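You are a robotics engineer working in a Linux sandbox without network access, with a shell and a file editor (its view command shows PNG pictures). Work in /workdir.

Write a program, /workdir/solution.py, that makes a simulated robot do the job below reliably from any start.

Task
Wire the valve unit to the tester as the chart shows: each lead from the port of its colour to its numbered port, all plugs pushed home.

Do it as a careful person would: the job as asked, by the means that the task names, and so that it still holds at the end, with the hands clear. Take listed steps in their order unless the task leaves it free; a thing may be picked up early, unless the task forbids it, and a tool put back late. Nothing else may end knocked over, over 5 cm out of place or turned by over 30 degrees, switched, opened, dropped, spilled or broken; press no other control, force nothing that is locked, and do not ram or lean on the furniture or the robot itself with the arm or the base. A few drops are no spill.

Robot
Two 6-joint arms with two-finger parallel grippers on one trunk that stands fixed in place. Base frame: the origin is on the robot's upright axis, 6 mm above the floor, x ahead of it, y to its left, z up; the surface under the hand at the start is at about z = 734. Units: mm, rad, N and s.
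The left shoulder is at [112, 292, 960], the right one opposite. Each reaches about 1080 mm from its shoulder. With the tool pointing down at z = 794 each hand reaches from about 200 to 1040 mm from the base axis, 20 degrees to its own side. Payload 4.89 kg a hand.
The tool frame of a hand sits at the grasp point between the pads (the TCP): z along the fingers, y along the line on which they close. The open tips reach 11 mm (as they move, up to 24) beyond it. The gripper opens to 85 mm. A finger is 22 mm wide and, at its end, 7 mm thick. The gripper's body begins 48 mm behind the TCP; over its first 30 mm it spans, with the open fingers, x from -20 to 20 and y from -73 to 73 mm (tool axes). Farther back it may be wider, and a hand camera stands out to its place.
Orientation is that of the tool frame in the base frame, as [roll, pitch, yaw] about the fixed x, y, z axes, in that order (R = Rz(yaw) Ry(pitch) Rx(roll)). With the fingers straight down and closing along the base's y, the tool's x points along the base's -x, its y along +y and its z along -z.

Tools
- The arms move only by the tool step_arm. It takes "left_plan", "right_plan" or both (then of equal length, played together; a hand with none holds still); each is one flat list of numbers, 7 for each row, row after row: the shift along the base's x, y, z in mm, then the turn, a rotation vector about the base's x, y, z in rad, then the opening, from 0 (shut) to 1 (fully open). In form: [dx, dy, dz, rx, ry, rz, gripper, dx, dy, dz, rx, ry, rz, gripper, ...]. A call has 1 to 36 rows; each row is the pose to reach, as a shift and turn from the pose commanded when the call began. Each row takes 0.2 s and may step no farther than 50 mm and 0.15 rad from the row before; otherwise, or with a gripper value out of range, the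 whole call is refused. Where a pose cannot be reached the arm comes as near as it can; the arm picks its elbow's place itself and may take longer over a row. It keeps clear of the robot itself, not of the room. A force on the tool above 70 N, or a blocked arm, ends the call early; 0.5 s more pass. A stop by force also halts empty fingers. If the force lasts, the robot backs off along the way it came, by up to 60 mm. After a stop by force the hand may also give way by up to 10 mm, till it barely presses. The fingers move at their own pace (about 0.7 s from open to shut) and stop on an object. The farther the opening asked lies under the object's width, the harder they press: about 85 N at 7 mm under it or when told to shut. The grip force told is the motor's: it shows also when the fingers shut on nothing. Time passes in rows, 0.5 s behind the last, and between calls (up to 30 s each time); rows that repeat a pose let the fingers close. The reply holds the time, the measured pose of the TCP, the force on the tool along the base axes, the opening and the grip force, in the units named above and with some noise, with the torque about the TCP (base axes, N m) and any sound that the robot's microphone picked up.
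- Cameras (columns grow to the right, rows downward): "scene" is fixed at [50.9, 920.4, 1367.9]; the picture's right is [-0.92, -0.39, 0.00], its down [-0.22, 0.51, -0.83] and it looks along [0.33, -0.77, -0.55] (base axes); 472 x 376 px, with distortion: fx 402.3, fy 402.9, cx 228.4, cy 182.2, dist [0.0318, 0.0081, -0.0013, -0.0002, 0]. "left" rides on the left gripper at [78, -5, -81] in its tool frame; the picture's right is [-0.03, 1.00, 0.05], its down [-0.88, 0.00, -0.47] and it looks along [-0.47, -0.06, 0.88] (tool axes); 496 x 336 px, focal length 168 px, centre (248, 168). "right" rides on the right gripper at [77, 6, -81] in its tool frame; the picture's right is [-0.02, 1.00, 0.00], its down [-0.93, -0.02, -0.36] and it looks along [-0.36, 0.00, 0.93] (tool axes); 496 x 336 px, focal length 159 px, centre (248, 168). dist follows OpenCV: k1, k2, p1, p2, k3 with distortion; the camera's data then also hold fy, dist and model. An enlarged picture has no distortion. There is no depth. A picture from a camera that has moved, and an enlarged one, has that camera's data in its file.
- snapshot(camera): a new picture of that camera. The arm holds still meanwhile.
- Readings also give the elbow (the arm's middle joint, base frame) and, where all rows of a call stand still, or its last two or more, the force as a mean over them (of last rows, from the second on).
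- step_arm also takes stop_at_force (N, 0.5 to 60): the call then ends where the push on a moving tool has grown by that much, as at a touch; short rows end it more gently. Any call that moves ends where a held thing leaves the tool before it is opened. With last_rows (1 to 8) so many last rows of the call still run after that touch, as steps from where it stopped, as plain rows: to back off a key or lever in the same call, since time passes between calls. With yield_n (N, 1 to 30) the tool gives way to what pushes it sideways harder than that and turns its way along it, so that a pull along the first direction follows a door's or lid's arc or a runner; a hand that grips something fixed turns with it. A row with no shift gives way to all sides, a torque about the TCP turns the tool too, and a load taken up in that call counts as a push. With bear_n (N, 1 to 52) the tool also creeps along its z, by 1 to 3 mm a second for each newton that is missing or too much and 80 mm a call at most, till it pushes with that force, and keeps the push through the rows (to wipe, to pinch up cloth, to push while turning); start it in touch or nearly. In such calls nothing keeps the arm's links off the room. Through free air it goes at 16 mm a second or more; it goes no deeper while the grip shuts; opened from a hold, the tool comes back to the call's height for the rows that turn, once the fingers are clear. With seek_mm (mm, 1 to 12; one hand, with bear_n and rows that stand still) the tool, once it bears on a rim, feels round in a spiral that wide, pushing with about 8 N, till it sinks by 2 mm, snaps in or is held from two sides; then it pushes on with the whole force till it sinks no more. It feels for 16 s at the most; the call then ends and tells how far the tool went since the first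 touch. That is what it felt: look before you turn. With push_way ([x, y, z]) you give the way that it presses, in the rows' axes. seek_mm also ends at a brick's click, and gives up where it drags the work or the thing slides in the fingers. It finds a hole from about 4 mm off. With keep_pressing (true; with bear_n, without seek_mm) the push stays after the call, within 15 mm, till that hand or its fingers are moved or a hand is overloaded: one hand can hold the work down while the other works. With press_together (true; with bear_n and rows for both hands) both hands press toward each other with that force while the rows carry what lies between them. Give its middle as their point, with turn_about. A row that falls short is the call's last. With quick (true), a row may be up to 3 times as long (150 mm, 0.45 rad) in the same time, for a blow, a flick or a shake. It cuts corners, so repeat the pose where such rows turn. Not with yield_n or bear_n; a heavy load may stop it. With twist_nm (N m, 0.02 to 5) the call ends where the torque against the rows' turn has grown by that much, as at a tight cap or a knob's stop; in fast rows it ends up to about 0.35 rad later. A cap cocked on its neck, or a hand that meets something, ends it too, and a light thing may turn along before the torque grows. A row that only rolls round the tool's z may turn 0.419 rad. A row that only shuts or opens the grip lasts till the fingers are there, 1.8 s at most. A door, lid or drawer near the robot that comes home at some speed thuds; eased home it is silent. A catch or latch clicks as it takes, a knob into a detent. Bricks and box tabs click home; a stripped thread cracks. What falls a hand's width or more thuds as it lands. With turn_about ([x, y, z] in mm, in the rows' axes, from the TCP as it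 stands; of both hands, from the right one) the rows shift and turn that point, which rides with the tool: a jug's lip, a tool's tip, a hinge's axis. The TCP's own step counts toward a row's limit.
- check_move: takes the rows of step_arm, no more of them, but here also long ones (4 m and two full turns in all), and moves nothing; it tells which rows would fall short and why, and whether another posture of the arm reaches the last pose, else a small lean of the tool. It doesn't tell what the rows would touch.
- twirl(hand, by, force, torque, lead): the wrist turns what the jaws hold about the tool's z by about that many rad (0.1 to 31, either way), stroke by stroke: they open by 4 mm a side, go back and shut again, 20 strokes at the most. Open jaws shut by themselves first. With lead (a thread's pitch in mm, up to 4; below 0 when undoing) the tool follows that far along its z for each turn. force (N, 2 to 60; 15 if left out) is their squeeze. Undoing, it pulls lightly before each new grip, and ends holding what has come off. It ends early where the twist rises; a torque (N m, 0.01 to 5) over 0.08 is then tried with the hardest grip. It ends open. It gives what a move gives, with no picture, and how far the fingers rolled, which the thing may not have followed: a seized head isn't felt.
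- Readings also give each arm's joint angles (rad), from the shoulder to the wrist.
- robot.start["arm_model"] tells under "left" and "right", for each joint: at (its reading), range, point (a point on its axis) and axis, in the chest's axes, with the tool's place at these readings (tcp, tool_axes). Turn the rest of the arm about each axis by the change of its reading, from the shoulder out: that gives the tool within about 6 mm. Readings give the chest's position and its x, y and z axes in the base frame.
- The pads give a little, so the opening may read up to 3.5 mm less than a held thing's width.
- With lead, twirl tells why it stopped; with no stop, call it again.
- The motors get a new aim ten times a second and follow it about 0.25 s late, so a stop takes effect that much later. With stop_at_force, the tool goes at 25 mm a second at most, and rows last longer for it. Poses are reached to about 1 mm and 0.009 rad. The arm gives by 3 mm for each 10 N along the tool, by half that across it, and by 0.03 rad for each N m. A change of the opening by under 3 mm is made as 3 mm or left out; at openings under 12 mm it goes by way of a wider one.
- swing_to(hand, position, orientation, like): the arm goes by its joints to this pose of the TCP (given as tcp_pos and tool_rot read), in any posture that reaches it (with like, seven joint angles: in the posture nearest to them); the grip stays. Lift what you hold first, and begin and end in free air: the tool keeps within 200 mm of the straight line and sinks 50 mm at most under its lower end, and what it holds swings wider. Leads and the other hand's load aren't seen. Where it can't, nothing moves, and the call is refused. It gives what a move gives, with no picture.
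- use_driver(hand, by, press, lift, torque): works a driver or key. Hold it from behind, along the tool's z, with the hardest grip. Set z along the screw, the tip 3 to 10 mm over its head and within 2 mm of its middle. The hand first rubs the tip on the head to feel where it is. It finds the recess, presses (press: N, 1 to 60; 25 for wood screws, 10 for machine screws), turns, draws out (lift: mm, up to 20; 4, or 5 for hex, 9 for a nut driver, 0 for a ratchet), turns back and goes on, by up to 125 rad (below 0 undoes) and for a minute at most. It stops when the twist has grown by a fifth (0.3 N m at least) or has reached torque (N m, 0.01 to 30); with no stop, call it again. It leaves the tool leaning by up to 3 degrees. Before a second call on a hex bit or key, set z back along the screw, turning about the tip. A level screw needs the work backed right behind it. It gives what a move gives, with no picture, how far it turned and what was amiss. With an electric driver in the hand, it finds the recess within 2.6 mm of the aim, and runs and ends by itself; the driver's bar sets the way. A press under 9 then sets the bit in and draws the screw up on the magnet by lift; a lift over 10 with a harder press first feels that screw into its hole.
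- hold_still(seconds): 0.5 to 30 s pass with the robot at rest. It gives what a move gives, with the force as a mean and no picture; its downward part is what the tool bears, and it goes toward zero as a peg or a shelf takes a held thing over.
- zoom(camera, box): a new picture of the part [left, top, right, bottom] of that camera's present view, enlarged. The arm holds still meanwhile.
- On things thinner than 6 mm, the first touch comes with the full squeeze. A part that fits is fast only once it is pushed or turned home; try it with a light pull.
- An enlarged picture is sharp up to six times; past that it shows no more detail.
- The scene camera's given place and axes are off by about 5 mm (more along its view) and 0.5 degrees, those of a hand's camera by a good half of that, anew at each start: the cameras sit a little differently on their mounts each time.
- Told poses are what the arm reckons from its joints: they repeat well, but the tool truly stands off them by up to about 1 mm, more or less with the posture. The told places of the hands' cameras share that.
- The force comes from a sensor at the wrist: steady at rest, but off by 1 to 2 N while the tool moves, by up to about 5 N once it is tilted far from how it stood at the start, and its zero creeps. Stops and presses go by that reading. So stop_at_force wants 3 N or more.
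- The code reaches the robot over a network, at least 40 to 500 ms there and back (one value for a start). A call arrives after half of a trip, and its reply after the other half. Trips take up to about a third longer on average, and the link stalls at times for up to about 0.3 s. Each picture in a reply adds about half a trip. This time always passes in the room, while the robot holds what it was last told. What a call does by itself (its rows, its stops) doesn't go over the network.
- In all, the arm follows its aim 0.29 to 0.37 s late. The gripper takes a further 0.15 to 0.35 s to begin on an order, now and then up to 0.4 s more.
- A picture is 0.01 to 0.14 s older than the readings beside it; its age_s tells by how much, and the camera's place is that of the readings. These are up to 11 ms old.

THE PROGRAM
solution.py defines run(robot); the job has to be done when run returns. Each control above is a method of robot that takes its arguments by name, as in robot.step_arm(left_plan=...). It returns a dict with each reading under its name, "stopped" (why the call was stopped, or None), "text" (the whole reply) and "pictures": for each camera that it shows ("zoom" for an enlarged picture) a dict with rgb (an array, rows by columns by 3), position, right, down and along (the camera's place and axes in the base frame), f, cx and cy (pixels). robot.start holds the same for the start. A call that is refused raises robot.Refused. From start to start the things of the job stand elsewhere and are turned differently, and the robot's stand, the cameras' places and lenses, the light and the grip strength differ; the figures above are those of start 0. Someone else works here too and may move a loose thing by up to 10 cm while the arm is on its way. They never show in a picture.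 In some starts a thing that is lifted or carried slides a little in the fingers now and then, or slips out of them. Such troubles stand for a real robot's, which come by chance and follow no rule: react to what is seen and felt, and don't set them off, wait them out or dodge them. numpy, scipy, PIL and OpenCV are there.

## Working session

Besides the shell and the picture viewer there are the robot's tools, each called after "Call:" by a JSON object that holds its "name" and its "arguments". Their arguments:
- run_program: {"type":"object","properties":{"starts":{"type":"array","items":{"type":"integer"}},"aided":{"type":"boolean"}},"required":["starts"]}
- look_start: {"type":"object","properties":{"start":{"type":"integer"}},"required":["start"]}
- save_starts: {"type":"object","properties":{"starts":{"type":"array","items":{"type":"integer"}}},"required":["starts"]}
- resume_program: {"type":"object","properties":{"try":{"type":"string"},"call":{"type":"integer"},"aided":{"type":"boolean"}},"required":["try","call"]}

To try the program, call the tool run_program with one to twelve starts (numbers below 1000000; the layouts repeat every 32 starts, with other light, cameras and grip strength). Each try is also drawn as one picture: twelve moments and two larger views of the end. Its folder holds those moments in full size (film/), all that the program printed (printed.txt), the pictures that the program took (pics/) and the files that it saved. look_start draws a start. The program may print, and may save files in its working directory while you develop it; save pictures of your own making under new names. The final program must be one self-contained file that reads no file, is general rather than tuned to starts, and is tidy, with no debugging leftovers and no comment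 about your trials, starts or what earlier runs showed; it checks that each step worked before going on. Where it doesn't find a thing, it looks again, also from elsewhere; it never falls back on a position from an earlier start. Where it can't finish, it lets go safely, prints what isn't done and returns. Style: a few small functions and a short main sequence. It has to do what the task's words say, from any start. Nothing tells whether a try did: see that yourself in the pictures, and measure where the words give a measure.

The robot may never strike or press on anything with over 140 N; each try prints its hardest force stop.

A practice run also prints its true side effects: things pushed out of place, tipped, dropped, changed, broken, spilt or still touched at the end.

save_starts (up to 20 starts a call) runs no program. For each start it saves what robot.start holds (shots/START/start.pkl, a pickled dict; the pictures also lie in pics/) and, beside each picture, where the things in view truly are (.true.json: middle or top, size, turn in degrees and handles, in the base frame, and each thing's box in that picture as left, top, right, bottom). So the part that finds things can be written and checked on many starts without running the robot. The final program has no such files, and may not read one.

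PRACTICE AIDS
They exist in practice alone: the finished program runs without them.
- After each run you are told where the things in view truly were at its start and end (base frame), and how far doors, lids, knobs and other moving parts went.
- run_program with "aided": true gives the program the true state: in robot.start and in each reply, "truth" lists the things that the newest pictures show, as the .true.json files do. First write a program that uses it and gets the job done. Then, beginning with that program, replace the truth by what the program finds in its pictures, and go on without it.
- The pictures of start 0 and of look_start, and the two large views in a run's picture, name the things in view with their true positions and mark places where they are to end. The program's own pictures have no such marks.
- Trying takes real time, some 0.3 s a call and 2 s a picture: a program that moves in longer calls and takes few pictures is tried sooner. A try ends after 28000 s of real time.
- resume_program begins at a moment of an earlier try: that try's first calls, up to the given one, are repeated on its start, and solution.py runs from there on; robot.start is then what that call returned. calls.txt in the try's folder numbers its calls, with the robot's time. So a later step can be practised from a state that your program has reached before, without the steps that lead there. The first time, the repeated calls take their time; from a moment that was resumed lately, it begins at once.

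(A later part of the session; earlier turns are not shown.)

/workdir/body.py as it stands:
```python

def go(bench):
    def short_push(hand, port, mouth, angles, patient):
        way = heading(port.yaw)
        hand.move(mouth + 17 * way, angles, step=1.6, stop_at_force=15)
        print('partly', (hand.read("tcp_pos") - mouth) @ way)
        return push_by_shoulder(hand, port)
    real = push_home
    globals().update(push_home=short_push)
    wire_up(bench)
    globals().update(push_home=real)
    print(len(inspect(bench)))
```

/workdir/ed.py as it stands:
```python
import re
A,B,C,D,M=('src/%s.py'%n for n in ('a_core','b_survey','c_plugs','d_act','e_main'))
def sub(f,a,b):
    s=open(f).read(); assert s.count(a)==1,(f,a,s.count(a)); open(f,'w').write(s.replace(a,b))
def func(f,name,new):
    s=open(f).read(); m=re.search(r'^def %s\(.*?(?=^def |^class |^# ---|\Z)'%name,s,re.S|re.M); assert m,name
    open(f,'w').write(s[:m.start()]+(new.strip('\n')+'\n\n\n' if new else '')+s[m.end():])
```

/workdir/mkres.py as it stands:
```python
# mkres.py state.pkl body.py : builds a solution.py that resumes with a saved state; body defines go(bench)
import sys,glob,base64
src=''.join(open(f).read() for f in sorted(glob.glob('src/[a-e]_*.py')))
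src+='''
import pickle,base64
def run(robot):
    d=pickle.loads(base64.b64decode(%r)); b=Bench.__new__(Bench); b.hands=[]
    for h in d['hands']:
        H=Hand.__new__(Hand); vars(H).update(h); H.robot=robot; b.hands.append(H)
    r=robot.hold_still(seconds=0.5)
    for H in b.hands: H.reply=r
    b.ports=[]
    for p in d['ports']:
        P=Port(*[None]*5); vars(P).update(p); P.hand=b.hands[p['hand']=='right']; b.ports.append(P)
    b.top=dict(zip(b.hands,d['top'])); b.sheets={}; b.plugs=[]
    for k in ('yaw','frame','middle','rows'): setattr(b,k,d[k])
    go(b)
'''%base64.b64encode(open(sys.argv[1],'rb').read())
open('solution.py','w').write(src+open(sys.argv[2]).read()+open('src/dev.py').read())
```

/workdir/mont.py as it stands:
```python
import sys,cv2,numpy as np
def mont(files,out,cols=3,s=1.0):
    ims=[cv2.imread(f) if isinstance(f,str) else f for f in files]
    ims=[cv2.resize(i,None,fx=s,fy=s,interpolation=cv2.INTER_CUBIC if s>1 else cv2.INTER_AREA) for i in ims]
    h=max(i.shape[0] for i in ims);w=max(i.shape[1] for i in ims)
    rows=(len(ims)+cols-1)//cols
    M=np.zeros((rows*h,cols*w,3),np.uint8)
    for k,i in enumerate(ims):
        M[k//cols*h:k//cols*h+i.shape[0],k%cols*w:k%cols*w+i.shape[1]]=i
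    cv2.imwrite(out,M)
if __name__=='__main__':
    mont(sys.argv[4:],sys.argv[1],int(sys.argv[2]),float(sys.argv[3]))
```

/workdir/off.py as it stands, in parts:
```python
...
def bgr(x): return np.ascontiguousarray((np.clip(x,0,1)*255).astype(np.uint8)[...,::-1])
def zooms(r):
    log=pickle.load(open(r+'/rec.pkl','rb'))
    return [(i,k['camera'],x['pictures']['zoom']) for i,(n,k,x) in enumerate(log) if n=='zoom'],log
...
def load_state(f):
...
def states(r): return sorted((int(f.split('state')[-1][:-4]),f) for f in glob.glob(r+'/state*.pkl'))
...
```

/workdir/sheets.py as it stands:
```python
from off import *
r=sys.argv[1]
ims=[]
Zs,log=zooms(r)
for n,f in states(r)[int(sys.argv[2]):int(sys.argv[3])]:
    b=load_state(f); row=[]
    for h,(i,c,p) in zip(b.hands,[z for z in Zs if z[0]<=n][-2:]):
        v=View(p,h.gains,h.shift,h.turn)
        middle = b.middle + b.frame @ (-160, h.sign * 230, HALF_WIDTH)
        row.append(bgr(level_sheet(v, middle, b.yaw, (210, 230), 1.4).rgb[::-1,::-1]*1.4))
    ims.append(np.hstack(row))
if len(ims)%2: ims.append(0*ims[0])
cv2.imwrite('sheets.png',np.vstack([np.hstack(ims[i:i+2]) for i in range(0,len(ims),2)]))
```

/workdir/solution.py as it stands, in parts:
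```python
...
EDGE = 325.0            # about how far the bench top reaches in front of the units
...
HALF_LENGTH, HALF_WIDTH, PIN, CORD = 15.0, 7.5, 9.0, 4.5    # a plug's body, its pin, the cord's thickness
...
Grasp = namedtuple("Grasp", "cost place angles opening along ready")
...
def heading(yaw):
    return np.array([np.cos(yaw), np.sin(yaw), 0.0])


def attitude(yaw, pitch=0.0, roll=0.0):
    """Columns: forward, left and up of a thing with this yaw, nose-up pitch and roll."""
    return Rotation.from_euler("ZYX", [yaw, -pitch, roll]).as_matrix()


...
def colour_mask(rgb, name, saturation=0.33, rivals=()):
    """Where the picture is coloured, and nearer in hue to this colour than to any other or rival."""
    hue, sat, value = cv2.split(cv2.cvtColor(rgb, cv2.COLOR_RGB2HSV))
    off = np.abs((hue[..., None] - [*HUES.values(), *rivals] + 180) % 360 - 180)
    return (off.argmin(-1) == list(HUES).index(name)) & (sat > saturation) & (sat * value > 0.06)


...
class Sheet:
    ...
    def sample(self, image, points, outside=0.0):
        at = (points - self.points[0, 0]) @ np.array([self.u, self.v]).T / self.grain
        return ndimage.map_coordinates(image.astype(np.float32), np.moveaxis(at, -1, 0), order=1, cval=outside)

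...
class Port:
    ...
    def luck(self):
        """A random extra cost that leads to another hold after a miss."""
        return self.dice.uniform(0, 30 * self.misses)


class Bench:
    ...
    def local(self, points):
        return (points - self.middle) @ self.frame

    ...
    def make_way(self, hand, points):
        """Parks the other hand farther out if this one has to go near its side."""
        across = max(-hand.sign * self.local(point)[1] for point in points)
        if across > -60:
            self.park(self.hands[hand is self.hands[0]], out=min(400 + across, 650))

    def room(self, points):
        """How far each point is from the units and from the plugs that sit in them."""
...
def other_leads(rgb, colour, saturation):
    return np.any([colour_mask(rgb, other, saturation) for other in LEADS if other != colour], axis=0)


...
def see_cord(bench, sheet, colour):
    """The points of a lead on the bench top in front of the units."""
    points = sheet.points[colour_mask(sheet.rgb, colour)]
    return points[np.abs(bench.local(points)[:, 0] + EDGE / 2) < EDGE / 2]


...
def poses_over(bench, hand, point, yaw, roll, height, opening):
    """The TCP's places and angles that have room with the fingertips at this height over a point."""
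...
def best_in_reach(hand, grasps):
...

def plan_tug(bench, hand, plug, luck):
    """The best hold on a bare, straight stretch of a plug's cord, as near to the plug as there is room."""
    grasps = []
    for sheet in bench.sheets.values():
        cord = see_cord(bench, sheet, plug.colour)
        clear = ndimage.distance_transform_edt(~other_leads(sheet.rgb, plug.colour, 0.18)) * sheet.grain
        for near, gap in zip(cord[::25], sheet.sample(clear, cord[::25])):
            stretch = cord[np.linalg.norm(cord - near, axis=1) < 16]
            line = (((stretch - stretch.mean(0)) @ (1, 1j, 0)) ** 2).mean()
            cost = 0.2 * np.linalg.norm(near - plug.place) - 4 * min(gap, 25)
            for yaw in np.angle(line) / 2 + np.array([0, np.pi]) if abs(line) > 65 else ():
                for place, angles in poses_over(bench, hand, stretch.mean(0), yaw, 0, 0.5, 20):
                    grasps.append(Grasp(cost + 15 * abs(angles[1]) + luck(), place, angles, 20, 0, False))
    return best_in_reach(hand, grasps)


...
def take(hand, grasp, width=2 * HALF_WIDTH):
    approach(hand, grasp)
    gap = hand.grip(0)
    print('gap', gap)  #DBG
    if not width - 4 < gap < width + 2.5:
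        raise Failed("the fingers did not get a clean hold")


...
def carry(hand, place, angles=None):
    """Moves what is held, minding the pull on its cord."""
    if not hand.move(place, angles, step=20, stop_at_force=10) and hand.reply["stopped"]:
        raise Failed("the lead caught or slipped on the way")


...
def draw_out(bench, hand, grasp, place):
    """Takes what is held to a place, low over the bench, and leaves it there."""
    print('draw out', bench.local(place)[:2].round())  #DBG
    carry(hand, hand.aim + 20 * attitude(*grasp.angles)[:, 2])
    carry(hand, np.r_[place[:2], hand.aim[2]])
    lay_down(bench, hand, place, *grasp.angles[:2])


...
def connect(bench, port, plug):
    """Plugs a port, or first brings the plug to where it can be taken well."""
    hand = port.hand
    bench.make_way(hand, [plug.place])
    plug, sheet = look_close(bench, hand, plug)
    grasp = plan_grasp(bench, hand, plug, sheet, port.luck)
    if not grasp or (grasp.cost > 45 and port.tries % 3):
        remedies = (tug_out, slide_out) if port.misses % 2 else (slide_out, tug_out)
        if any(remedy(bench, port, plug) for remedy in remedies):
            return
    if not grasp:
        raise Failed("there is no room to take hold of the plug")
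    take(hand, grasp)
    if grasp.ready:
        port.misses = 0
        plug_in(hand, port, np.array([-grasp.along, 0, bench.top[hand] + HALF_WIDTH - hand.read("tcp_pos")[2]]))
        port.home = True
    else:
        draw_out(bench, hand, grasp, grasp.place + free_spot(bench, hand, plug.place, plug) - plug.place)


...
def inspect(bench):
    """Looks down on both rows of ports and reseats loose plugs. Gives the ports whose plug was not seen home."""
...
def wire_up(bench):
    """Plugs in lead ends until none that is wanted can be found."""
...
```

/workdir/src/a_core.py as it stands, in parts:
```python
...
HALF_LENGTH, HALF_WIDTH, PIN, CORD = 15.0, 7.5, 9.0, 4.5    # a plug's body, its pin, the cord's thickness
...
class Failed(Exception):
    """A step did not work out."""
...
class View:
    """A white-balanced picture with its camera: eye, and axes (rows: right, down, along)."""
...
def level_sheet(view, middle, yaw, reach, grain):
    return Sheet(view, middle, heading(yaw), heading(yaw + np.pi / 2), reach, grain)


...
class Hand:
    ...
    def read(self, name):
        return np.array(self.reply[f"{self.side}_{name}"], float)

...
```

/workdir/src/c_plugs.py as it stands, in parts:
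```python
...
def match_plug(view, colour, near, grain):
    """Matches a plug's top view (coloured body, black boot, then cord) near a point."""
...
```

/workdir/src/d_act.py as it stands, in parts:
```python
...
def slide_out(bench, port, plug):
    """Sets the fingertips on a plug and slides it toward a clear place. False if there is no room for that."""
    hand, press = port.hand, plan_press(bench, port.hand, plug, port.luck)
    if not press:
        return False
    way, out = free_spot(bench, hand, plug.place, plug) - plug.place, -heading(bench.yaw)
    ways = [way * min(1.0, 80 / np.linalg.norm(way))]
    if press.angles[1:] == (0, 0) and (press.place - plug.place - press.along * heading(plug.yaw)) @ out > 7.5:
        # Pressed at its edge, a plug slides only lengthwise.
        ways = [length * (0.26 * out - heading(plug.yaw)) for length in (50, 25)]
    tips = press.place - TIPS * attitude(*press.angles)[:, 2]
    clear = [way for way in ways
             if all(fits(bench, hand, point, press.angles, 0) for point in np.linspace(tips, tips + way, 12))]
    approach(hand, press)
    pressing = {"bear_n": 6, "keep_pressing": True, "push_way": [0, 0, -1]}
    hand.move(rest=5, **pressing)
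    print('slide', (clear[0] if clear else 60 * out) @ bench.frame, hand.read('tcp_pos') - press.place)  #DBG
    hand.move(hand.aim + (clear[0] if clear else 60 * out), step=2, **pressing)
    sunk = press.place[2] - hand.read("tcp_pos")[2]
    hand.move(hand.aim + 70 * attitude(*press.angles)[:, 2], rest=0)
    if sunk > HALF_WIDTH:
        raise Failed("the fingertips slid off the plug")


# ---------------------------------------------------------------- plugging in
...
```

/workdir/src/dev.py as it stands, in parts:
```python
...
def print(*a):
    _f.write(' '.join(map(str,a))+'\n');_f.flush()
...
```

```bash
cd /workdir && python3 lg.py runs/035_start* | grep -E '###|FAIL|slide|tug|loose|shoulder|Not ' | cut -c1-330; grep -n -B7 -A4 -E "70 N|too (high|hard|large)|above" runs/035_start87/log.txt | cut -c1-260 | head -30
```

```text
### runs/035_start54 
 t yellow #64 [-21. 197.] grasp cost 0 [-0.07 0. 0.] 0 0 False; slide [-59.95 -35.88 0.] [0.58 0.03 -1.22]; FAIL: the fingertips slid off the plug.
 t yellow #80 [-22. 198.] grasp cost -53 [1.04 0. 0.] 20 0 False; tug [-25. 201.] [-7. 13.]; gap 3.6; draw out [-120. -70.]
### runs/035_start82 
### runs/035_start83 
### runs/035_start84 
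### runs/035_start85 
 t yellow #158 [-64. 350.] grasp cost 60 [1.4 0. 0.] 21.0 -15 False; grasp cost 0 [-0.08 0. 0.] 0 0 False; slide [-69.46 -21.41 0.] [0.54 0.22 -1.51]; grasp cost -71 [1.35 0. 0.] 20 0 False; tug [-66. 351.] [-68. 327.]; gap 0.0; FAIL: the fingers did not get a clean hold.
### runs/035_start86 
 t yellow #64 [-24. 199.] grasp cost 0 [-0.07 0. 0.] 0 0 False; slide [-58.24 -37.45 0.] [0.48 0.02 -0.91]; grasp cost -61 [0.98 0. 0.] 20 0 False; tug [-27. 202.] [-10. 10.]; gap 0.0; FAIL: the fingers did not get a clean hold.
 t red #214 [-85. 271.] grasp cost 50 [1.15 -0.6 0.] 21.0 15 False; grasp cost 0 [-0.07 0. 0.] 0 0 False; slide [-60.52 2.05 0.] [0.22 0.21 -0.91]; grasp cost -31 [0.6 0. 0.] 20 0 False; tug [-84. 273.] [-93. -70.]; gap 0.0; FAIL: the fingers did not get a clean hold.
### runs/035_start87 
 v yellow #64 [-28. -228.] grasp cost 0 [-0.11 0. 0.] 0 0 False; slide [-58.96 5.08 0.] [0.03 -0.06 -0.39]; grasp cost -58 [1.35 0. 0.] 20 0 False; tug [-26. -230.] [-36. -22.]; gap 0.0; FAIL: the fingers did not get a clean hold.
 t red #314 [-159. 206.] grasp cost 139 [1.19 0. 0.] 25.0 -3 True; grasp cost 0 [-0.11 0. 0.] 0 0 False; slide [-40.33 8.71 0.] [1.56 -0.16 1.91]; FAIL: the fingertips slid off the plug.
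 t red #332 [-149. 205.] grasp cost 149 [1.05 0. 0.] 23.0 -7 True; grasp cost -52 [0.95 -0.3 0.] 20 0 False; tug [-151. 207.] [-208. 65.]; gap 2.4; draw out [-240. -200.]; FAIL: the lead caught or slipped on the way.
 t red #354 [-145. -32.] grasp cost 126 [0.59 0. 0.] 21.0 15 False; gap 16.4; draw out [-229. 20.]; FAIL: the lead caught or slipped on the way.
 t red #374 [-211. -5.] grasp cost 291 [0.63 0.3 0.] 21.0 15 False; grasp cost -74 [0.96 0.3 0.] 20 0 False; tug [-211. -6.] [-275. -80.]; gap 2.8; draw out [-225. -210.]
 t red #396 [-227. -105.] grasp cost 139 [1.05 0. 0.] 25.0 0 True; grasp cost 0 [-0.11 0. 0.] 0 0 False; slide [-8.84 -79.51 0.] [1.61 -1.62 3.61]; grasp cost -82 [1.25 0. 0.] 20 0 False; tug [-227. -106.] [-257. -190.]; gap 3.2; draw out [-165. -315.]
 t red #425 [-167. -233.] grasp cost 7 [1.15 0. 0.] 23.0 -3 True; gap 15.6; held [3.18 0.31 -18.92] off [2.79 0.38 -4.43 0.15] 0.75; push 24 10.3 snap; gap 14.8; push 24 9.3 ; push 36 9.5 ; push 48 10.8 ; push 58 13.4 ; shoulder 2.0 1.50 ; gap 15.2; push 24 9.3 ; push 36 9.4 ; push 48 10.7 ; push 58 15.7 ; shoulder 2.0 1.85 
### runs/035_start88 
### runs/035_start89 
 t green #64 [-37. 279.] grasp cost 35 [1.61 -0.3 -0.25] 21.0 10 False; FAIL: the fingers met something on the way down.
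 t green #77 [-37. 279.] grasp cost 59 [1.61 -0.3 -0.25] 21.0 15 False; grasp cost -12 [1.43 0. 0.] 20 0 False; tug [-37. 279.] [-66. -33.]; gap 3.1; draw out [-185. -165.]
 t blue #291 [-151. 188.] grasp cost 7 [1.22 0. 0.] 23.0 -3 True; FAIL: the fingers met something on the way down.
 t blue #304 [-151. 188.] grasp cost 150 [1.26 0.3 0.] 23.0 5 False; grasp cost -66 [1.39 0. 0.] 20 0 False; tug [-153. 190.] [-194. 31.]; gap 2.8; draw out [-195. -20.]
 t blue #392 [-164. 143.] grasp cost 113 [1.15 0. 0.] 25.0 0 True; gap 19.5; FAIL: the fingers did not get a clean hold.
 t blue #407 [-164. 143.] grasp cost 131 [1.15 0. 0.] 21.0 0 True; grasp cost -72 [1.43 0. 0.] 20 0 False; tug [-157. 143.] [-200. 33.]; gap 3.1; draw out [-240. -110.]
### runs/035_start90 
### runs/035_start91 
### runs/035_start92 
 t green #64 [-15. 280.] grasp cost 6 [-0.1 0. 0.] 0 0 False; slide [-28.84 -47.42 0.] [0.09 0.01 -0.88]; grasp cost -79 [0.84 0.3 0.] 20 0 False; tug [-13. 280.] [-52. 202.]; gap 0.0; FAIL: the fingers did not get a clean hold.
484-grasp cost 0 [-0.11  0.    0.  ] 0 0 False
485-  #402 F 802.7 l [421.0, -58.3, 900.3] [3.141, 0.002, 3.032] [-1.2, 0.9, -1.0] 0.0 27.5  
486-  #403 F 804.3 l [420.7, -58.4, 815.2] [3.141, 0.002, 3.034] [-1.1, 0.2, -0.9] 0.0 27.5  
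487-  #404 F6 807.3 l [421.7, -59.4, 789.2] [3.141, 0.002, 3.034] [-1.9, 0.8, 0.6] 0.0 24.7 stopped in row 11 (left hand): the force on the tool changed by as much as was asked; the  
488-  #405 F 808.6 l [421.7, -59.4, 790.5] [3.141, 0.002, 3.034] [-1.2, 0.6, -0.8] 0.0 27.8  
489-  #406 F 810.6 l [422.5, -59.8, 789.1] [-3.14, 0.005, 3.034] [-0.6, 0.9, 6.7] 0.0 24.7  
490-slide [ -8.84 -79.51   0.  ] [ 1.61 -1.62  3.61]
491:  #407 F 815.3 l [414.0, -96.2, 785.1] [-3.14, 0.002, 3.033] [-1.1, 0.5, -1.2] 0.0 27.8 stopped in row 21 (left hand): the force on the tool passed its limit at 70 N (the reading {'stops so far': '1, the hardest at 70 N'}
492:  #408 F 816.5 l [414.3, -96.2, 855.6] [-3.14, 0.004, 3.033] [-1.2, 0.6, -1.1] 0.0 27.7  {'stops so far': '1, the hardest at 70 N'}
493-  #409 check_move every row is in reach
494-grasp cost -82 [1.25 0.   0.  ] 20 0 False
495-tug [-227. -106.] [-257. -190.]
496:  #410 F 820.1 r [438.4, -607.8, 1045.4] [3.14, -0.082, 3.032] [0.1, 0.2, 0.7] 84.8 0.0  {'stops so far': '1, the hardest at 70 N'}
497:  #411 F 823.0 l [382.8, -139.2, 886.3] [3.141, 0.007, -1.892] [-1.1, 1.0, -1.1] 20.0 0.1  {'stops so far': '1, the hardest at 70 N'}
498:  #412 F 824.6 l [382.6, -139.4, 801.0] [3.14, 0.002, -1.888] [-1.1, 0.1, -0.9] 20.0 0.0  {'stops so far': '1, the hardest at 70 N'}
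499:  #413 F6 827.8 l [382.4, -138.8, 770.9] [3.138, 0.002, -1.888] [-1.1, 0.4, -0.4] 20.0 0.1  {'stops so far': '1, the hardest at 70 N'}
500:  #414 F 829.4 l [382.4, -138.8, 771.0] [3.138, 0.002, -1.888] [-1.4, 0.3, -0.3] 3.2 35.1  {'stops so far': '1, the hardest at 70 N'}
501-gap 3.2
502-draw out [-165. -315.]
503:  #415 F10 831.3 l [382.4, -138.9, 790.6] [3.138, 0.002, -1.888] [-1.3, 0.4, -1.3] 3.2 35.2  {'stops so far': '1, the hardest at 70 N'}
504:  #416 F10 838.5 l [459.6, -273.0, 791.0] [3.138, 0.002, -1.888] [-1.9, 0.7, -0.6] 3.2 34.7  {'stops so far': '1, the hardest at 70 N'}
505:  #417 F10 839.5 l [459.7, -273.0, 791.1] [3.138, 0.002, -1.888] [-1.9, 0.5, -0.6] 3.2 35.0  {'stops so far': '1, the hardest at 70 N'}
506:  #418 F4 841.5 l [459.8, -273.0, 773.0] [3.138, 0.002, -1.888] [-1.2, 0.5, -0.4] 3.2 34.7  {'stops so far': '1, the hardest at 70 N'}
507:  #419 F 843.2 l [459.8, -273.0, 773.0] [3.138, 0.002, -1.888] [-1.1, 0.6, -0.3] 15.2 0.0  {'stops so far': '1, the hardest at 70 N'}
508:  #420 F 844.6 l [460.2, -272.9, 885.8] [-3.14, 0.0, -1.888] [-1.3, 0.2, -1.1] 15.2 0.1  {'stops so far': '1, the hardest at 70 N'}
509:  #421 F 849.0 l [542.0, 337.0, 1045.9] [3.14, -0.081, 3.03] [-1.1, 0.1, -0.9] 85.2 0.0  {'stops so far': '1, the hardest at 70 N'}
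510:  #422 F 850.5 l [542.0, 336.8, 1045.9] [3.14, -0.081, 3.03] [-1.2, -0.1, -1.1] 85.2 0.1  {'stops so far': '1, the hardest at 70 N'}
511:  #423 F 853.5 r [476.4, -259.3, 1046.2] [3.141, -0.082, 3.032] [-0.3, -0.2, 0.5] 84.8 0.1  {'stops so far': '1, the hardest at 70 N'}
512-  #424 zoom {'camera': 'left', 'box': [50, 16, 370, 233]}
513-  #425 zoom {'camera': 'right', 'box': [103, 0, 425, 218]}
```

```bash
cd /workdir && python3 - <<'EOF'
from ed import *
sub(D,'''        raise Failed("the fingertips slid off the plug")
''','''        raise Failed("the fingertips slid off the plug")
    return True
''')
EOF
grep -h -B1 "passed its limit" runs/*/log.txt | cut -c1-150; python3 - <<'EOF'
from off import *
ims=[]
for r,ns in (('runs/035_start87',(314,332,354,374,396,425)),('runs/035_start89',(291,392,407))):
    Zs,log=zooms(r)
    for n in ns:
        i,c,p=[z for z in Zs if z[0]>n][0]
        ims.append(bgr(p['rgb']/255*1.3))
cv2.imwrite('y54.png',np.vstack([np.hstack(ims[i:i+3]) for i in (0,3,6)]))
EOF
python3 - <<'EOF'
from off import *
print([n for n,f in states('runs/035_start87')])
EOF
python3 sheets.py runs/035_start87 -6 99
```

```text
  #1247 F6 1998.0 l [243.7, 439.0, 765.4] [2.646, 0.003, -1.049] [-0.5, 0.8, 1.6] 21.1 0.0  
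  #1248 F 1999.5 l [246.1, 440.5, 768.7] [2.644, -0.005, -1.049] [-0.4, 0.8, 0.8] 0.0 61.5 stopped in row 1 (left hand): the force on the tool passed 
--
  #1403 F6 2207.4 l [223.5, 416.6, 765.7] [2.637, 0.0, -0.913] [0.1, 1.4, 1.5] 20.4 0.2  {'stops so far': '1, the hardest at 80 N'}
  #1404 F 2209.0 l [224.5, 417.8, 766.9] [2.637, 0.0, -0.904] [0.1, 0.8, 0.7] 0.0 66.2 stopped in row 1 (left hand): the force on the tool passed its 
--
  #90 F 135.6 l [568.2, 208.7, 776.1] [3.14, 0.007, 3.119] [3.7, 0.6, 6.3] 0.0 43.8  
  #91 F 138.2 l [549.7, 209.4, 776.9] [3.142, 0.009, 3.119] [-0.1, 0.0, -0.2] 0.0 43.7 stopped in row 11 (left hand): the force on the tool passed its
--
slide [ -8.84 -79.51   0.  ] [ 1.61 -1.62  3.61]
  #407 F 815.3 l [414.0, -96.2, 785.1] [-3.14, 0.002, 3.033] [-1.1, 0.5, -1.2] 0.0 27.8 stopped in row 21 (left hand): the force on the tool passed it
[64, 89, 114, 139, 164, 189, 214, 239, 264, 289, 314, 332, 354, 374, 396, 425]
```

View /workdir/y54.png

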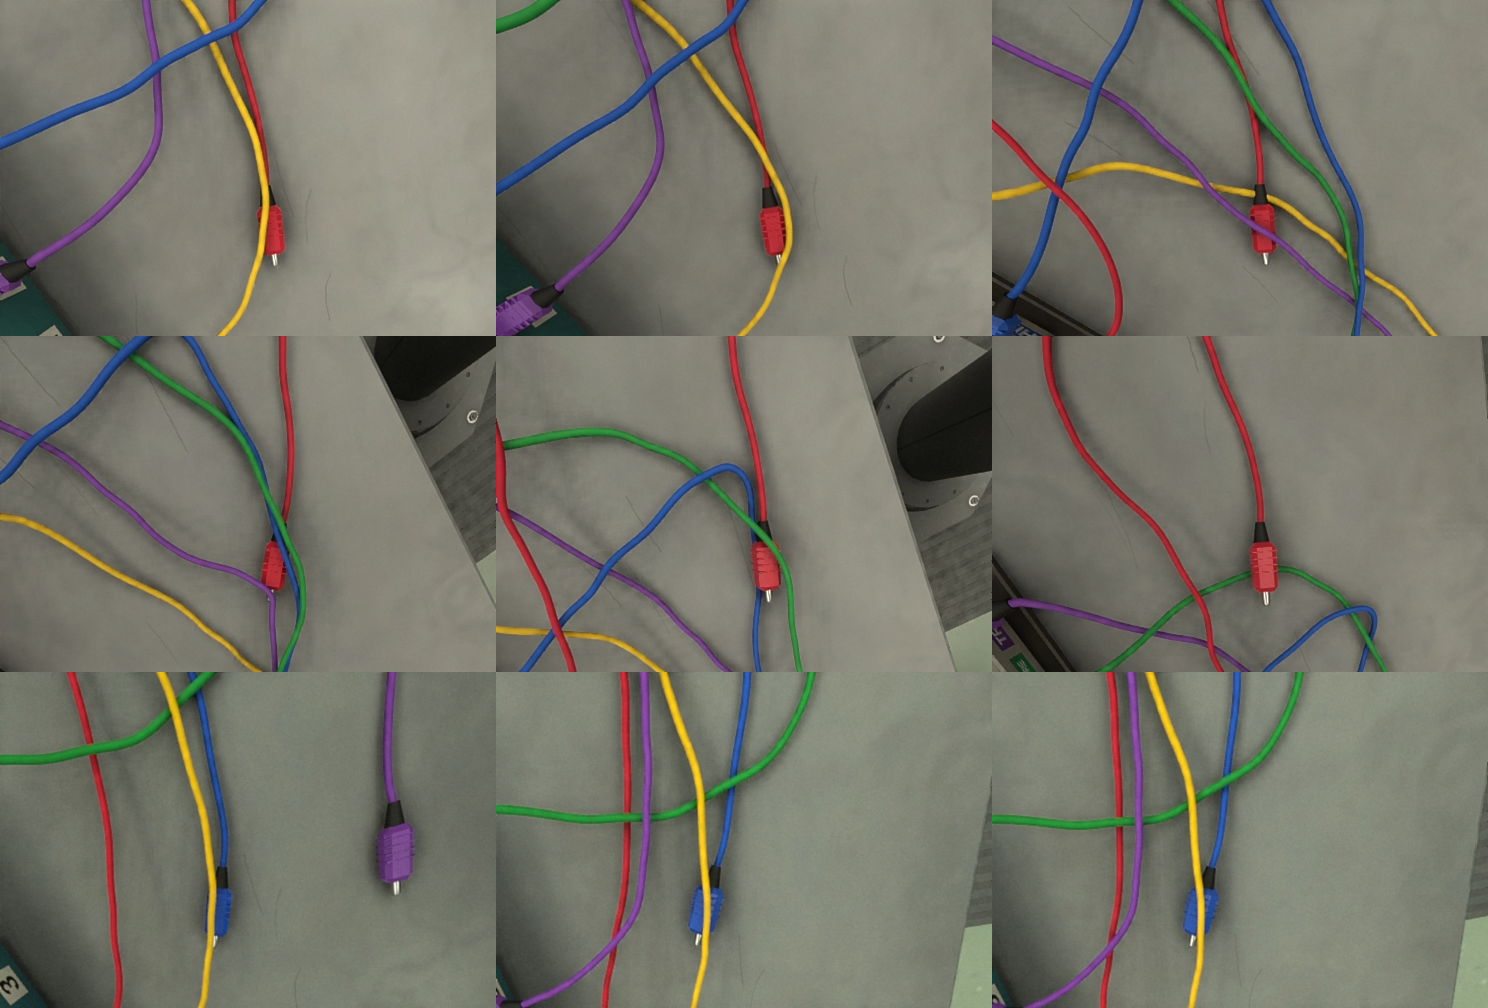

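View /workdir/sheets.png

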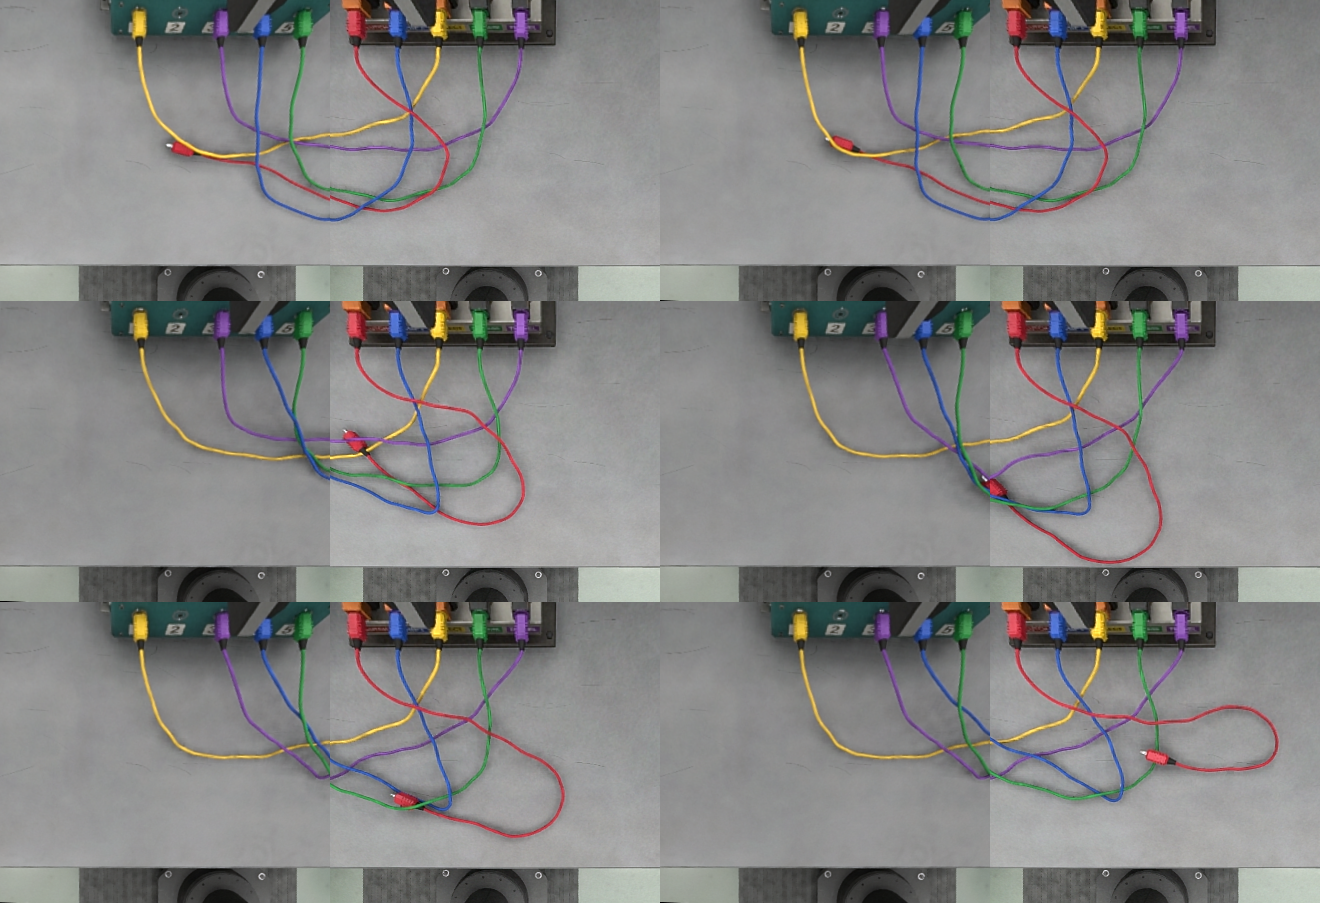

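```bash
cd /workdir && cat > t_cover.py <<'EOF'
from off import *
import re
for r in sorted(glob.glob('runs/015*')+glob.glob('runs/018*')+glob.glob('runs/021*')+glob.glob('runs/030*')+glob.glob('runs/035*')):
    t=open(r+'/log.txt').read(); parts=t.split('== next ')[1:]; order=[]; bad=False
    for p in parts:
        h=p.split('\n')[0].split(); m=re.search(r'^grasp cost (-?\d+) .*\] ([\d.]+) ',p,re.M)
        pos=re.search(r'\[(.*?)\]',p).group(1).replace('.','').split()
        s=h[0]+h[1][0]
        if order and m and float(m.group(2))>20.5 and (int(m.group(1))>45 or 'met something' in p or 'did not' in p) and int(pos[0])<-70: s+='!(%s,%s)%s'%(*pos,h[2]); bad=True
        elif not re.search(r'^push',p,re.M): s='('+s+')'
        order.append(s)
    if bad: print(r[5:],' '.join(order)); print('      ',re.sub(r'\|[\d.]+','',parts[0].split('\n')[0].split('] ')[1]))
EOF
python3 t_cover.py
```

```text
015_start11 (ty) tg vr (tr) vg tr vy ty!(-196,190)#220 ty!(-192,216)#237 ty!(-192,216)#250 tb vb (tp) vp tp ty
       r(-3,333) b(-267,379) p(-198,-399) b(-246,-181) p(-208,219) r(-163,-234) g(-33,-358) g(-142,235) y(-62,-422) y(-30,157)
018_start66 (ty) vy ty tg vg vr tr vb tb!(-185,155)#250 tb tp (vp) vp
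       b(-118,-437) p(-301,-305) g(-121,-304) r(-215,-216) p(-275,281) g(-154,313) r(-88,376) b(-181,151) y(-61,-382) y(-29,220)
018_start73 (tr) vy vr tg ty tr tp vp (tb) tb vb vg!(-265,-377)#339 vg
       b(-281,349) b(-275,-230) g(-124,206) g(-269,-390) r(-141,-318) r(-47,278) y(-104,-273) p(-217,204) y(-95,331) p(-181,-348)
021_start78 (tr) (vg) tg vy vr tr!(-108,193)#174 vg (tr) tr (ty) ty tb (vb) vb (tp) tp vp
       b(-213,351) p(-267,-313) b(-301,-234) g(-68,378) p(-291,270) g(-46,-233) y(19,360) y(-100,-195) r(-28,-418) r(-32,202)
030_start22 (ty) vy tg vr tb ty tr!(-104,227)#206 tp vp (vb) vb (vg) vg tr!(-98,221)#362 tr
       b(-281,-277) p(-240,-247) r(-167,-360) g(-232,-392) b(-288,321) p(-183,323) g(-185,225) r(-104,217) y(-34,-356) y(-22,195)
030_start24 vg (vp) (tg) tg vr (tr) tr vy ty tb vb tp vp!(-188,-130)#341 vp!(-194,-138)#357 vp
       b(-230,-283) p(-170,415) b(-281,279) p(-47,-189) g(-75,351) r(-51,-384) g(-55,-263) y(-135,-383) y(-195,208) r(-112,225)
035_start86 (ty) vy tg vr tb ty tr!(-85,271)#214 tr tp vp (vb) vb (vg) vg
       g(-231,-392) p(-240,-247) b(-287,322) b(-281,-277) r(-167,-362) p(-183,324) g(-185,224) r(-104,219) y(-34,-355) y(-23,199)
035_start87 (vy) vy tp vp tg vb tb vg vr ty tr!(-159,206)#314 tr!(-149,205)#332 tr!(-145,-32)#354 tr!(-211,-5)#374 tr!(-227,-105)#396 tr
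       g(-206,-384) r(-292,-391) b(-255,-308) b(-259,305) p(-175,-265) g(-247,233) p(-188,315) r(-156,210) y(-29,371) y(-28,-228)
035_start89 (tg) (tg) vy tg vg vr vp tr ty (vb) tb!(-151,188)#291 tb!(-151,188)#304 (tp) tp vb tb!(-164,143)#392 tb!(-164,143)#407 tb
       b(-287,-370) r(-179,-390) p(-193,-335) g(-105,-337) p(-256,207) g(-36,278) b(-149,182) y(-60,-284) r(-57,199) y(-68,288)
```

```bash
cd /workdir && cat > t_cov2.py <<'EOF'
from off import *
CASES=[('015_start11',220),('018_start66',250),('018_start73',339),('021_start78',174),('030_start22',206),('030_start22',362),('030_start24',341),('035_start86',214),('035_start87',314),('035_start87',332),('035_start89',291),('035_start89',392)]
def case(r,n):
    import re
    r='runs/'+r
    Zs,log=zooms(r); b=load_state(r+'/state%d.pkl'%n)
    for p in b.ports: p.dice=np.random.default_rng(0)
    m=re.search(r'== next (\w) (\w+) #%d \[(.*?)\]'%n,open(r+'/log.txt').read())
    port=[p for p in b.ports if p.owner[0]==m.group(1) and p.colour==m.group(2)][0]
    pos=b.middle+b.frame@[*map(float,m.group(3).split()),7.5]
    for h,(i,c,p) in zip(b.hands,[z for z in Zs if z[0]<=n][-2:]):
        b.sheets[h]=level_sheet(View(p,h.gains,h.shift,h.turn), b.middle + b.frame @ (-160, h.sign * 270, HALF_WIDTH), b.yaw, (240, 310), 1.0)
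        h.reaches=lambda *a:True
    i,c,p=[z for z in Zs if z[0]>n][0]; h=port.hand
    v=View(p,h.gains,h.shift,h.turn); plug=match_plug(v,port.colour,pos,0.5)
    return b,port,plug,v,level_sheet(v,plug.place,plug.yaw,(160,160),0.5)
if __name__=='__main__':
    ims=[]
    for r,n in CASES:
        b,port,plug,v,sheet=case(r,n)
        im=bgr(level_sheet(v,plug.place,b.yaw,(90,90),0.5).rgb[::-1,::-1]*1.4); cv2.putText(im,'%s %d'%(r,n),(5,15),0,0.5,(255,255,255)); ims.append(im)
    cv2.imwrite('y54.png',np.vstack([np.hstack(ims[i:i+4]) for i in (0,4,8)]))
EOF
python3 t_cov2.py
```

```text
(no output)
```

View /workdir/y54.png

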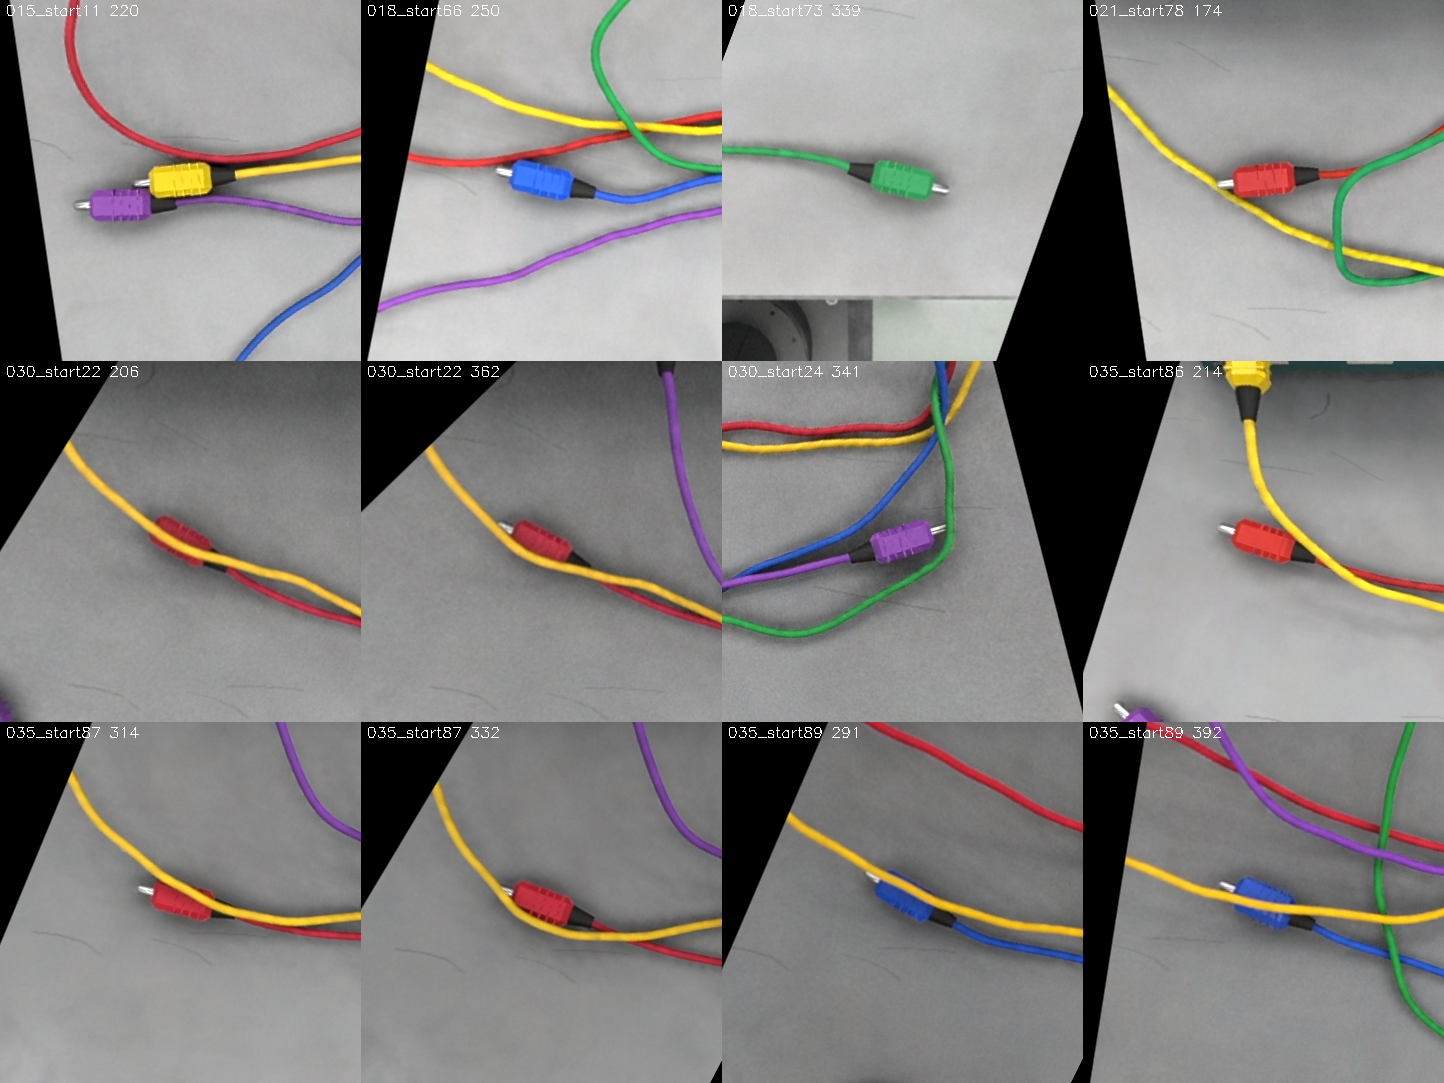

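```bash
cd /workdir && python3 - <<'EOF'
from ed import *
func(D,'plan_tug','''
def plan_tug(bench, hand, plug, sheets, luck):
    """The best hold on a bare, straight stretch of a plug's cord, as near to the plug as there is room."""
    grasps = []
    for sheet in sheets:
        cord = see_cord(bench, sheet, plug.colour)
        clear = ndimage.distance_transform_edt(~other_leads(sheet.rgb, plug.colour, 0.18)) * sheet.grain
        for near in cord[::int(25 / sheet.grain ** 2)]:
            stretch = cord[np.linalg.norm(cord - near, axis=1) < 16]
            line = (((stretch - stretch.mean(0)) @ (1, 1j, 0)) ** 2).mean()
            cost = 0.2 * np.linalg.norm(near - plug.place) - 4 * min(sheet.sample(clear, stretch).min(), 18)
            for yaw in np.angle(line) / 2 + np.array([0, np.pi]) if abs(line) > 65 else ():
                for place, angles in poses_over(bench, hand, stretch.mean(0), yaw, 0, 0.5, 22):
                    turn = 15 * abs(angles[1]) + abs(angles[0] - hand.angles[0])
                    grasps.append(Grasp(cost + turn + luck(), place, angles, 22, 0, False))
    return best_in_reach(hand, grasps)
''')
func(D,'tug_out','''
def uncover(bench, port, plug, sheet):
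    """Lays aside the cord of a plugged lead that lies over a plug. False if there is none to take."""
    hand = port.hand
    over = (np.abs((sheet.points - plug.place) @ attitude(plug.yaw)) < (26, 10, 9)).all(-1)
    for colour in (p.colour for p in bench.ports if p.home and p.colour != plug.colour):
        covers = (over & colour_mask(sheet.rgb, colour)).sum() * sheet.grain ** 2 > 12
        tug = covers and plan_tug(bench, hand, plug._replace(colour=colour), [sheet], port.luck)
        if tug:
            across = 60 * heading(tug.angles[0] + np.pi / 2)
            print('uncover', colour, bench.local(tug.place)[:2].round())  #DBG
            take(hand, tug, CORD)
            draw_out(bench, hand, tug, max(tug.place + across, tug.place - across, key=bench.room))
            return True
    return False


def tug_out(bench, port, plug):
    """Draws a plug toward the open bench by its cord. False if there is no room to take the cord."""
    hand, tug = port.hand, plan_tug(bench, port.hand, plug, bench.sheets.values(), port.luck)
    if not tug:
        return False
    held, (ahead, aside, _) = bench.local(tug.place)[1], bench.local(plug.place)
    place = bench.middle + bench.frame @ (-140, held + np.clip(held - aside, -80, 80), 60)
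    print('tug', bench.local(plug.place)[:2].round(), bench.local(tug.place)[:2].round())  #DBG
    bench.make_way(hand, [tug.place, place])
    take(hand, tug, CORD)
    if ahead < 5 - EDGE:    # the plug may hang far down
        carry(hand, bench.middle + bench.frame @ (-90, held, 310))
        carry(hand, place)
    draw_out(bench, hand, tug, place)
    return True
''')
sub(D,'''        if any(remedy(bench, port, plug) for remedy in remedies):''','''        if uncover(bench, port, plug, sheet) or any(remedy(bench, port, plug) for remedy in remedies):''')
EOF
cat > body_c.py <<'EOF'

def go(bench):
    for p in bench.ports:
        p.dice=np.random.default_rng(0); p.misses=0
        p.tries=0 if (p.colour==COL and p.owner=='tester') else 99
    wire_up(bench)
    print('amiss',len(inspect(bench)))
EOF
(cat body_c.py; echo "COL='red'") > body_c1.py; python3 mkres.py runs/035_start87/state314.pkl body_c1.py && python3 -m py_compile solution.py; cat > t_cov3.py <<'EOF'
from t_cov2 import *
import off,time
off.take=lambda *a:None
off.draw_out=lambda b,h,g,p:print('  to',b.local(p)[:2].round())
for r,n in CASES:
    b,port,plug,v,sheet=case(r,n); print(r,n,b.local(plug.place)[:2].round()); t=time.time()
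    print('  ',off.uncover(b,port,plug,sheet),round(time.time()-t,1))
EOF
python3 t_cov3.py | tr '\n' ' ' | sed 's/ 0\([0-9][0-9]_\)/\n0\1/g'
```

```text
015_start11 220 [-197.  192.] grasp cost -61 [0.89 0.   0.  ] 22 0 False uncover red [-163.  231.]   to [-206.  273.]    True 0.6
018_start66 250 [-185.  157.] grasp cost -60 [1.42 0.   0.  ] 22 0 False uncover red [-175.  208.]   to [-235.  215.]    True 0.4
018_start73 339 [-264. -378.]    False 0.3
021_start78 174 [-109.  194.] grasp cost -61 [0.79 0.   0.  ] 22 0 False uncover yellow [-92. 244.]   to [-137.  284.]    True 0.5
030_start22 206 [-101.  226.] grasp cost -52 [0.73 0.6  0.  ] 22 0 False uncover yellow [-76. 262.]   to [-119.  304.]    True 0.5
030_start22 362 [-100.  225.] grasp cost -57 [0.65 0.3  0.  ] 22 0 False uncover yellow [-76. 265.]   to [-115.  310.]    True 0.6
030_start24 341 [-188. -132.] grasp cost -61 [-1.09  0.    0.  ] 22 0 False uncover green [-225. -104.]   to [-278. -133.]    True 0.7
035_start86 214 [-85. 273.] grasp cost 2 [0.74 0.   0.  ] 22 0 False uncover yellow [-82. 255.]   to [-125.  297.]    True 0.5
035_start87 314 [-160.  206.] grasp cost -60 [0.63 0.   0.  ] 22 0 False uncover yellow [-120.  246.]   to [-160.  290.]    True 0.5
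035_start87 332 [-151.  207.] grasp cost -56 [ 0.46 -0.3   0.  ] 22 0 False uncover yellow [-117.  250.]   to [-150.  301.]    True 0.6
035_start89 291 [-152.  190.] grasp cost -61 [1.09 0.   0.  ] 22 0 False uncover yellow [-120.  231.]   to [-172.  261.]    True 0.5
035_start89 392 [-157.  143.] grasp cost -61 [1.22 0.   0.  ] 22 0 False uncover yellow [-144.  192.]   to [-199.  215.]    True 0.5 
```

Call:
{"name": "resume_program", "arguments": {"try": "035_start87", "call": 314}}

```text
start 87: the program ran to its end; ended at 724 s after 51 calls; force stops 0; side effects: none; picture: runs/036_start87/film.png
truly, at the start (base frame, mm): red test lead middle [424.0, -41.0, 749.0]; red test plug middle [527.0, 253.0, 754.0], turned 65.0 degrees; red test plug middle [324.0, -339.0, 754.0], turned -14.0 degrees; blue test lead middle [376.0, 52.0, 749.0]; blue test plug middle [436.0, 358.0, 754.0], turned 42.0 degrees; blue test plug middle [372.0, -261.0, 754.0], turned -83.0 degrees; yellow test lead middle [659.0, 98.0, 749.0]; yellow test plug middle [670.0, 400.0, 754.0], turned 93.0 degrees; yellow test plug middle [607.0, -207.0, 754.0], turned -51.0 degrees; green test lead middle [424.0, -27.0, 750.0]; green test plug middle [438.0, 287.0, 754.0], turned -43.0 degrees; green test plug middle [411.0, -341.0, 754.0], turned -137.0 degrees; purple test lead middle [489.0, 64.0, 750.0]; purple test plug middle [505.0, 361.0, 754.0], turned -115.0 degrees; purple test plug middle [455.0, -228.0, 754.0], turned -40.0 degrees; lead chart middle [882.0, -43.0, 903.0], turned -114.0 degrees
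truly, at the end (base frame, mm): red test lead middle [510.0, 86.0, 768.0]; red test plug middle [672.0, 242.0, 802.0], turned -7.0 degrees; red test plug middle [640.0, -47.0, 802.0], turned 73.0 degrees; blue test lead middle [497.0, 56.0, 769.0]; blue test plug middle [661.0, 142.0, 802.0], turned 143.0 degrees; blue test plug middle [635.0, -96.0, 802.0], turned 114.0 degrees; yellow test lead middle [514.0, 110.0, 758.0]; yellow test plug middle [556.0, 355.0, 757.0], turned 124.0 degrees; yellow test plug middle [629.0, -145.0, 802.0], turned 136.0 degrees; green test lead middle [493.0, -30.0, 767.0]; green test plug middle [656.0, 93.0, 802.0], turned 13.0 degrees; green test plug middle [624.0, -196.0, 802.0], turned -180.0 degrees; purple test lead middle [529.0, -15.0, 766.0]; purple test plug middle [667.0, 192.0, 802.0], turned -12.0 degrees; purple test plug middle [618.0, -245.0, 801.0], turned 169.0 degrees
```

```bash
cd /workdir; python3 lg.py runs/036_start87 | cut -c1-400; awk '/^uncover/{n++} n==1' runs/036_start87/log.txt | head -14 | cut -c1-260;  python3 sheets.py runs/036_start87 0 4
```

```text
### runs/036_start87 

 t red #5 [-160. 205.] grasp cost 141 [1.19 0. 0.] 25.0 -3 True; grasp cost -61 [0.67 0. 0.] 22 0 False; uncover yellow [-121. 245.]; gap 2.0; draw out [-163. 288.]

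 t red #24 [-158. 204.] grasp cost -2 [1.19 0. 0.] 25.0 -3 True; gap 14.8; held [2.73 -0.18 -19.38] off [-0.48 -0.18 0.35 0.] 0.84; push 24 10.2 snap; amiss 1
 inspect x1 last: 1.0/0.05 -0.0/0.53 -0.0/0.49 -0.0/0.60 -0.0/0.47 -0.2/0.54 -0.0/0.55 0.2/0.50 -0.2/0.56 0.2/0.50
uncover yellow [-121.  245.]
  #10 F 644.5 l [564.0, 279.1, 887.0] [-3.141, -0.002, -2.469] [-1.2, 0.4, -0.4] 21.6 0.1  
  #11 F 646.1 l [564.5, 279.1, 801.0] [-3.141, -0.002, -2.477] [-0.9, 0.6, -0.3] 21.6 0.0  
  #12 F6 649.3 l [563.9, 279.2, 771.5] [-3.141, 0.0, -2.477] [-0.8, 0.2, -0.1] 21.6 0.1  
  #13 F 650.9 l [564.0, 279.2, 771.6] [-3.141, 0.0, -2.477] [-0.6, 0.3, -0.3] 2.0 35.2  
gap 2.0
draw out [-163.  288.]
  #14 F10 652.8 l [564.6, 278.8, 791.4] [-3.141, 0.0, -2.477] [-1.7, 0.1, -0.9] 2.0 34.4  
  #15 F10 656.2 l [527.5, 325.5, 791.3] [3.142, -0.002, -2.475] [-0.3, -2.2, -0.8] 2.0 34.7  {'heard': 'pop'}
  #16 F10 657.2 l [527.0, 326.3, 791.1] [3.142, -0.002, -2.475] [-0.4, -2.0, -0.9] 2.0 35.2  
  #17 F4 659.2 l [527.3, 326.1, 772.8] [3.142, -0.002, -2.475] [-0.2, -1.6, -0.1] 2.0 34.9  
  #18 F 660.9 l [527.4, 326.5, 772.9] [3.142, -0.002, -2.475] [-0.5, 0.2, -0.2] 14.0 0.3  
  #19 F 662.3 l [527.3, 325.8, 885.9] [-3.14, 0.002, -2.475] [-0.4, -2.2, -1.6] 14.4 1.0  
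  #20 F 664.9 l [541.5, 337.2, 1045.7] [3.136, -0.079, 3.035] [-0.8, 0.2, -1.3] 85.2 0.0  
```

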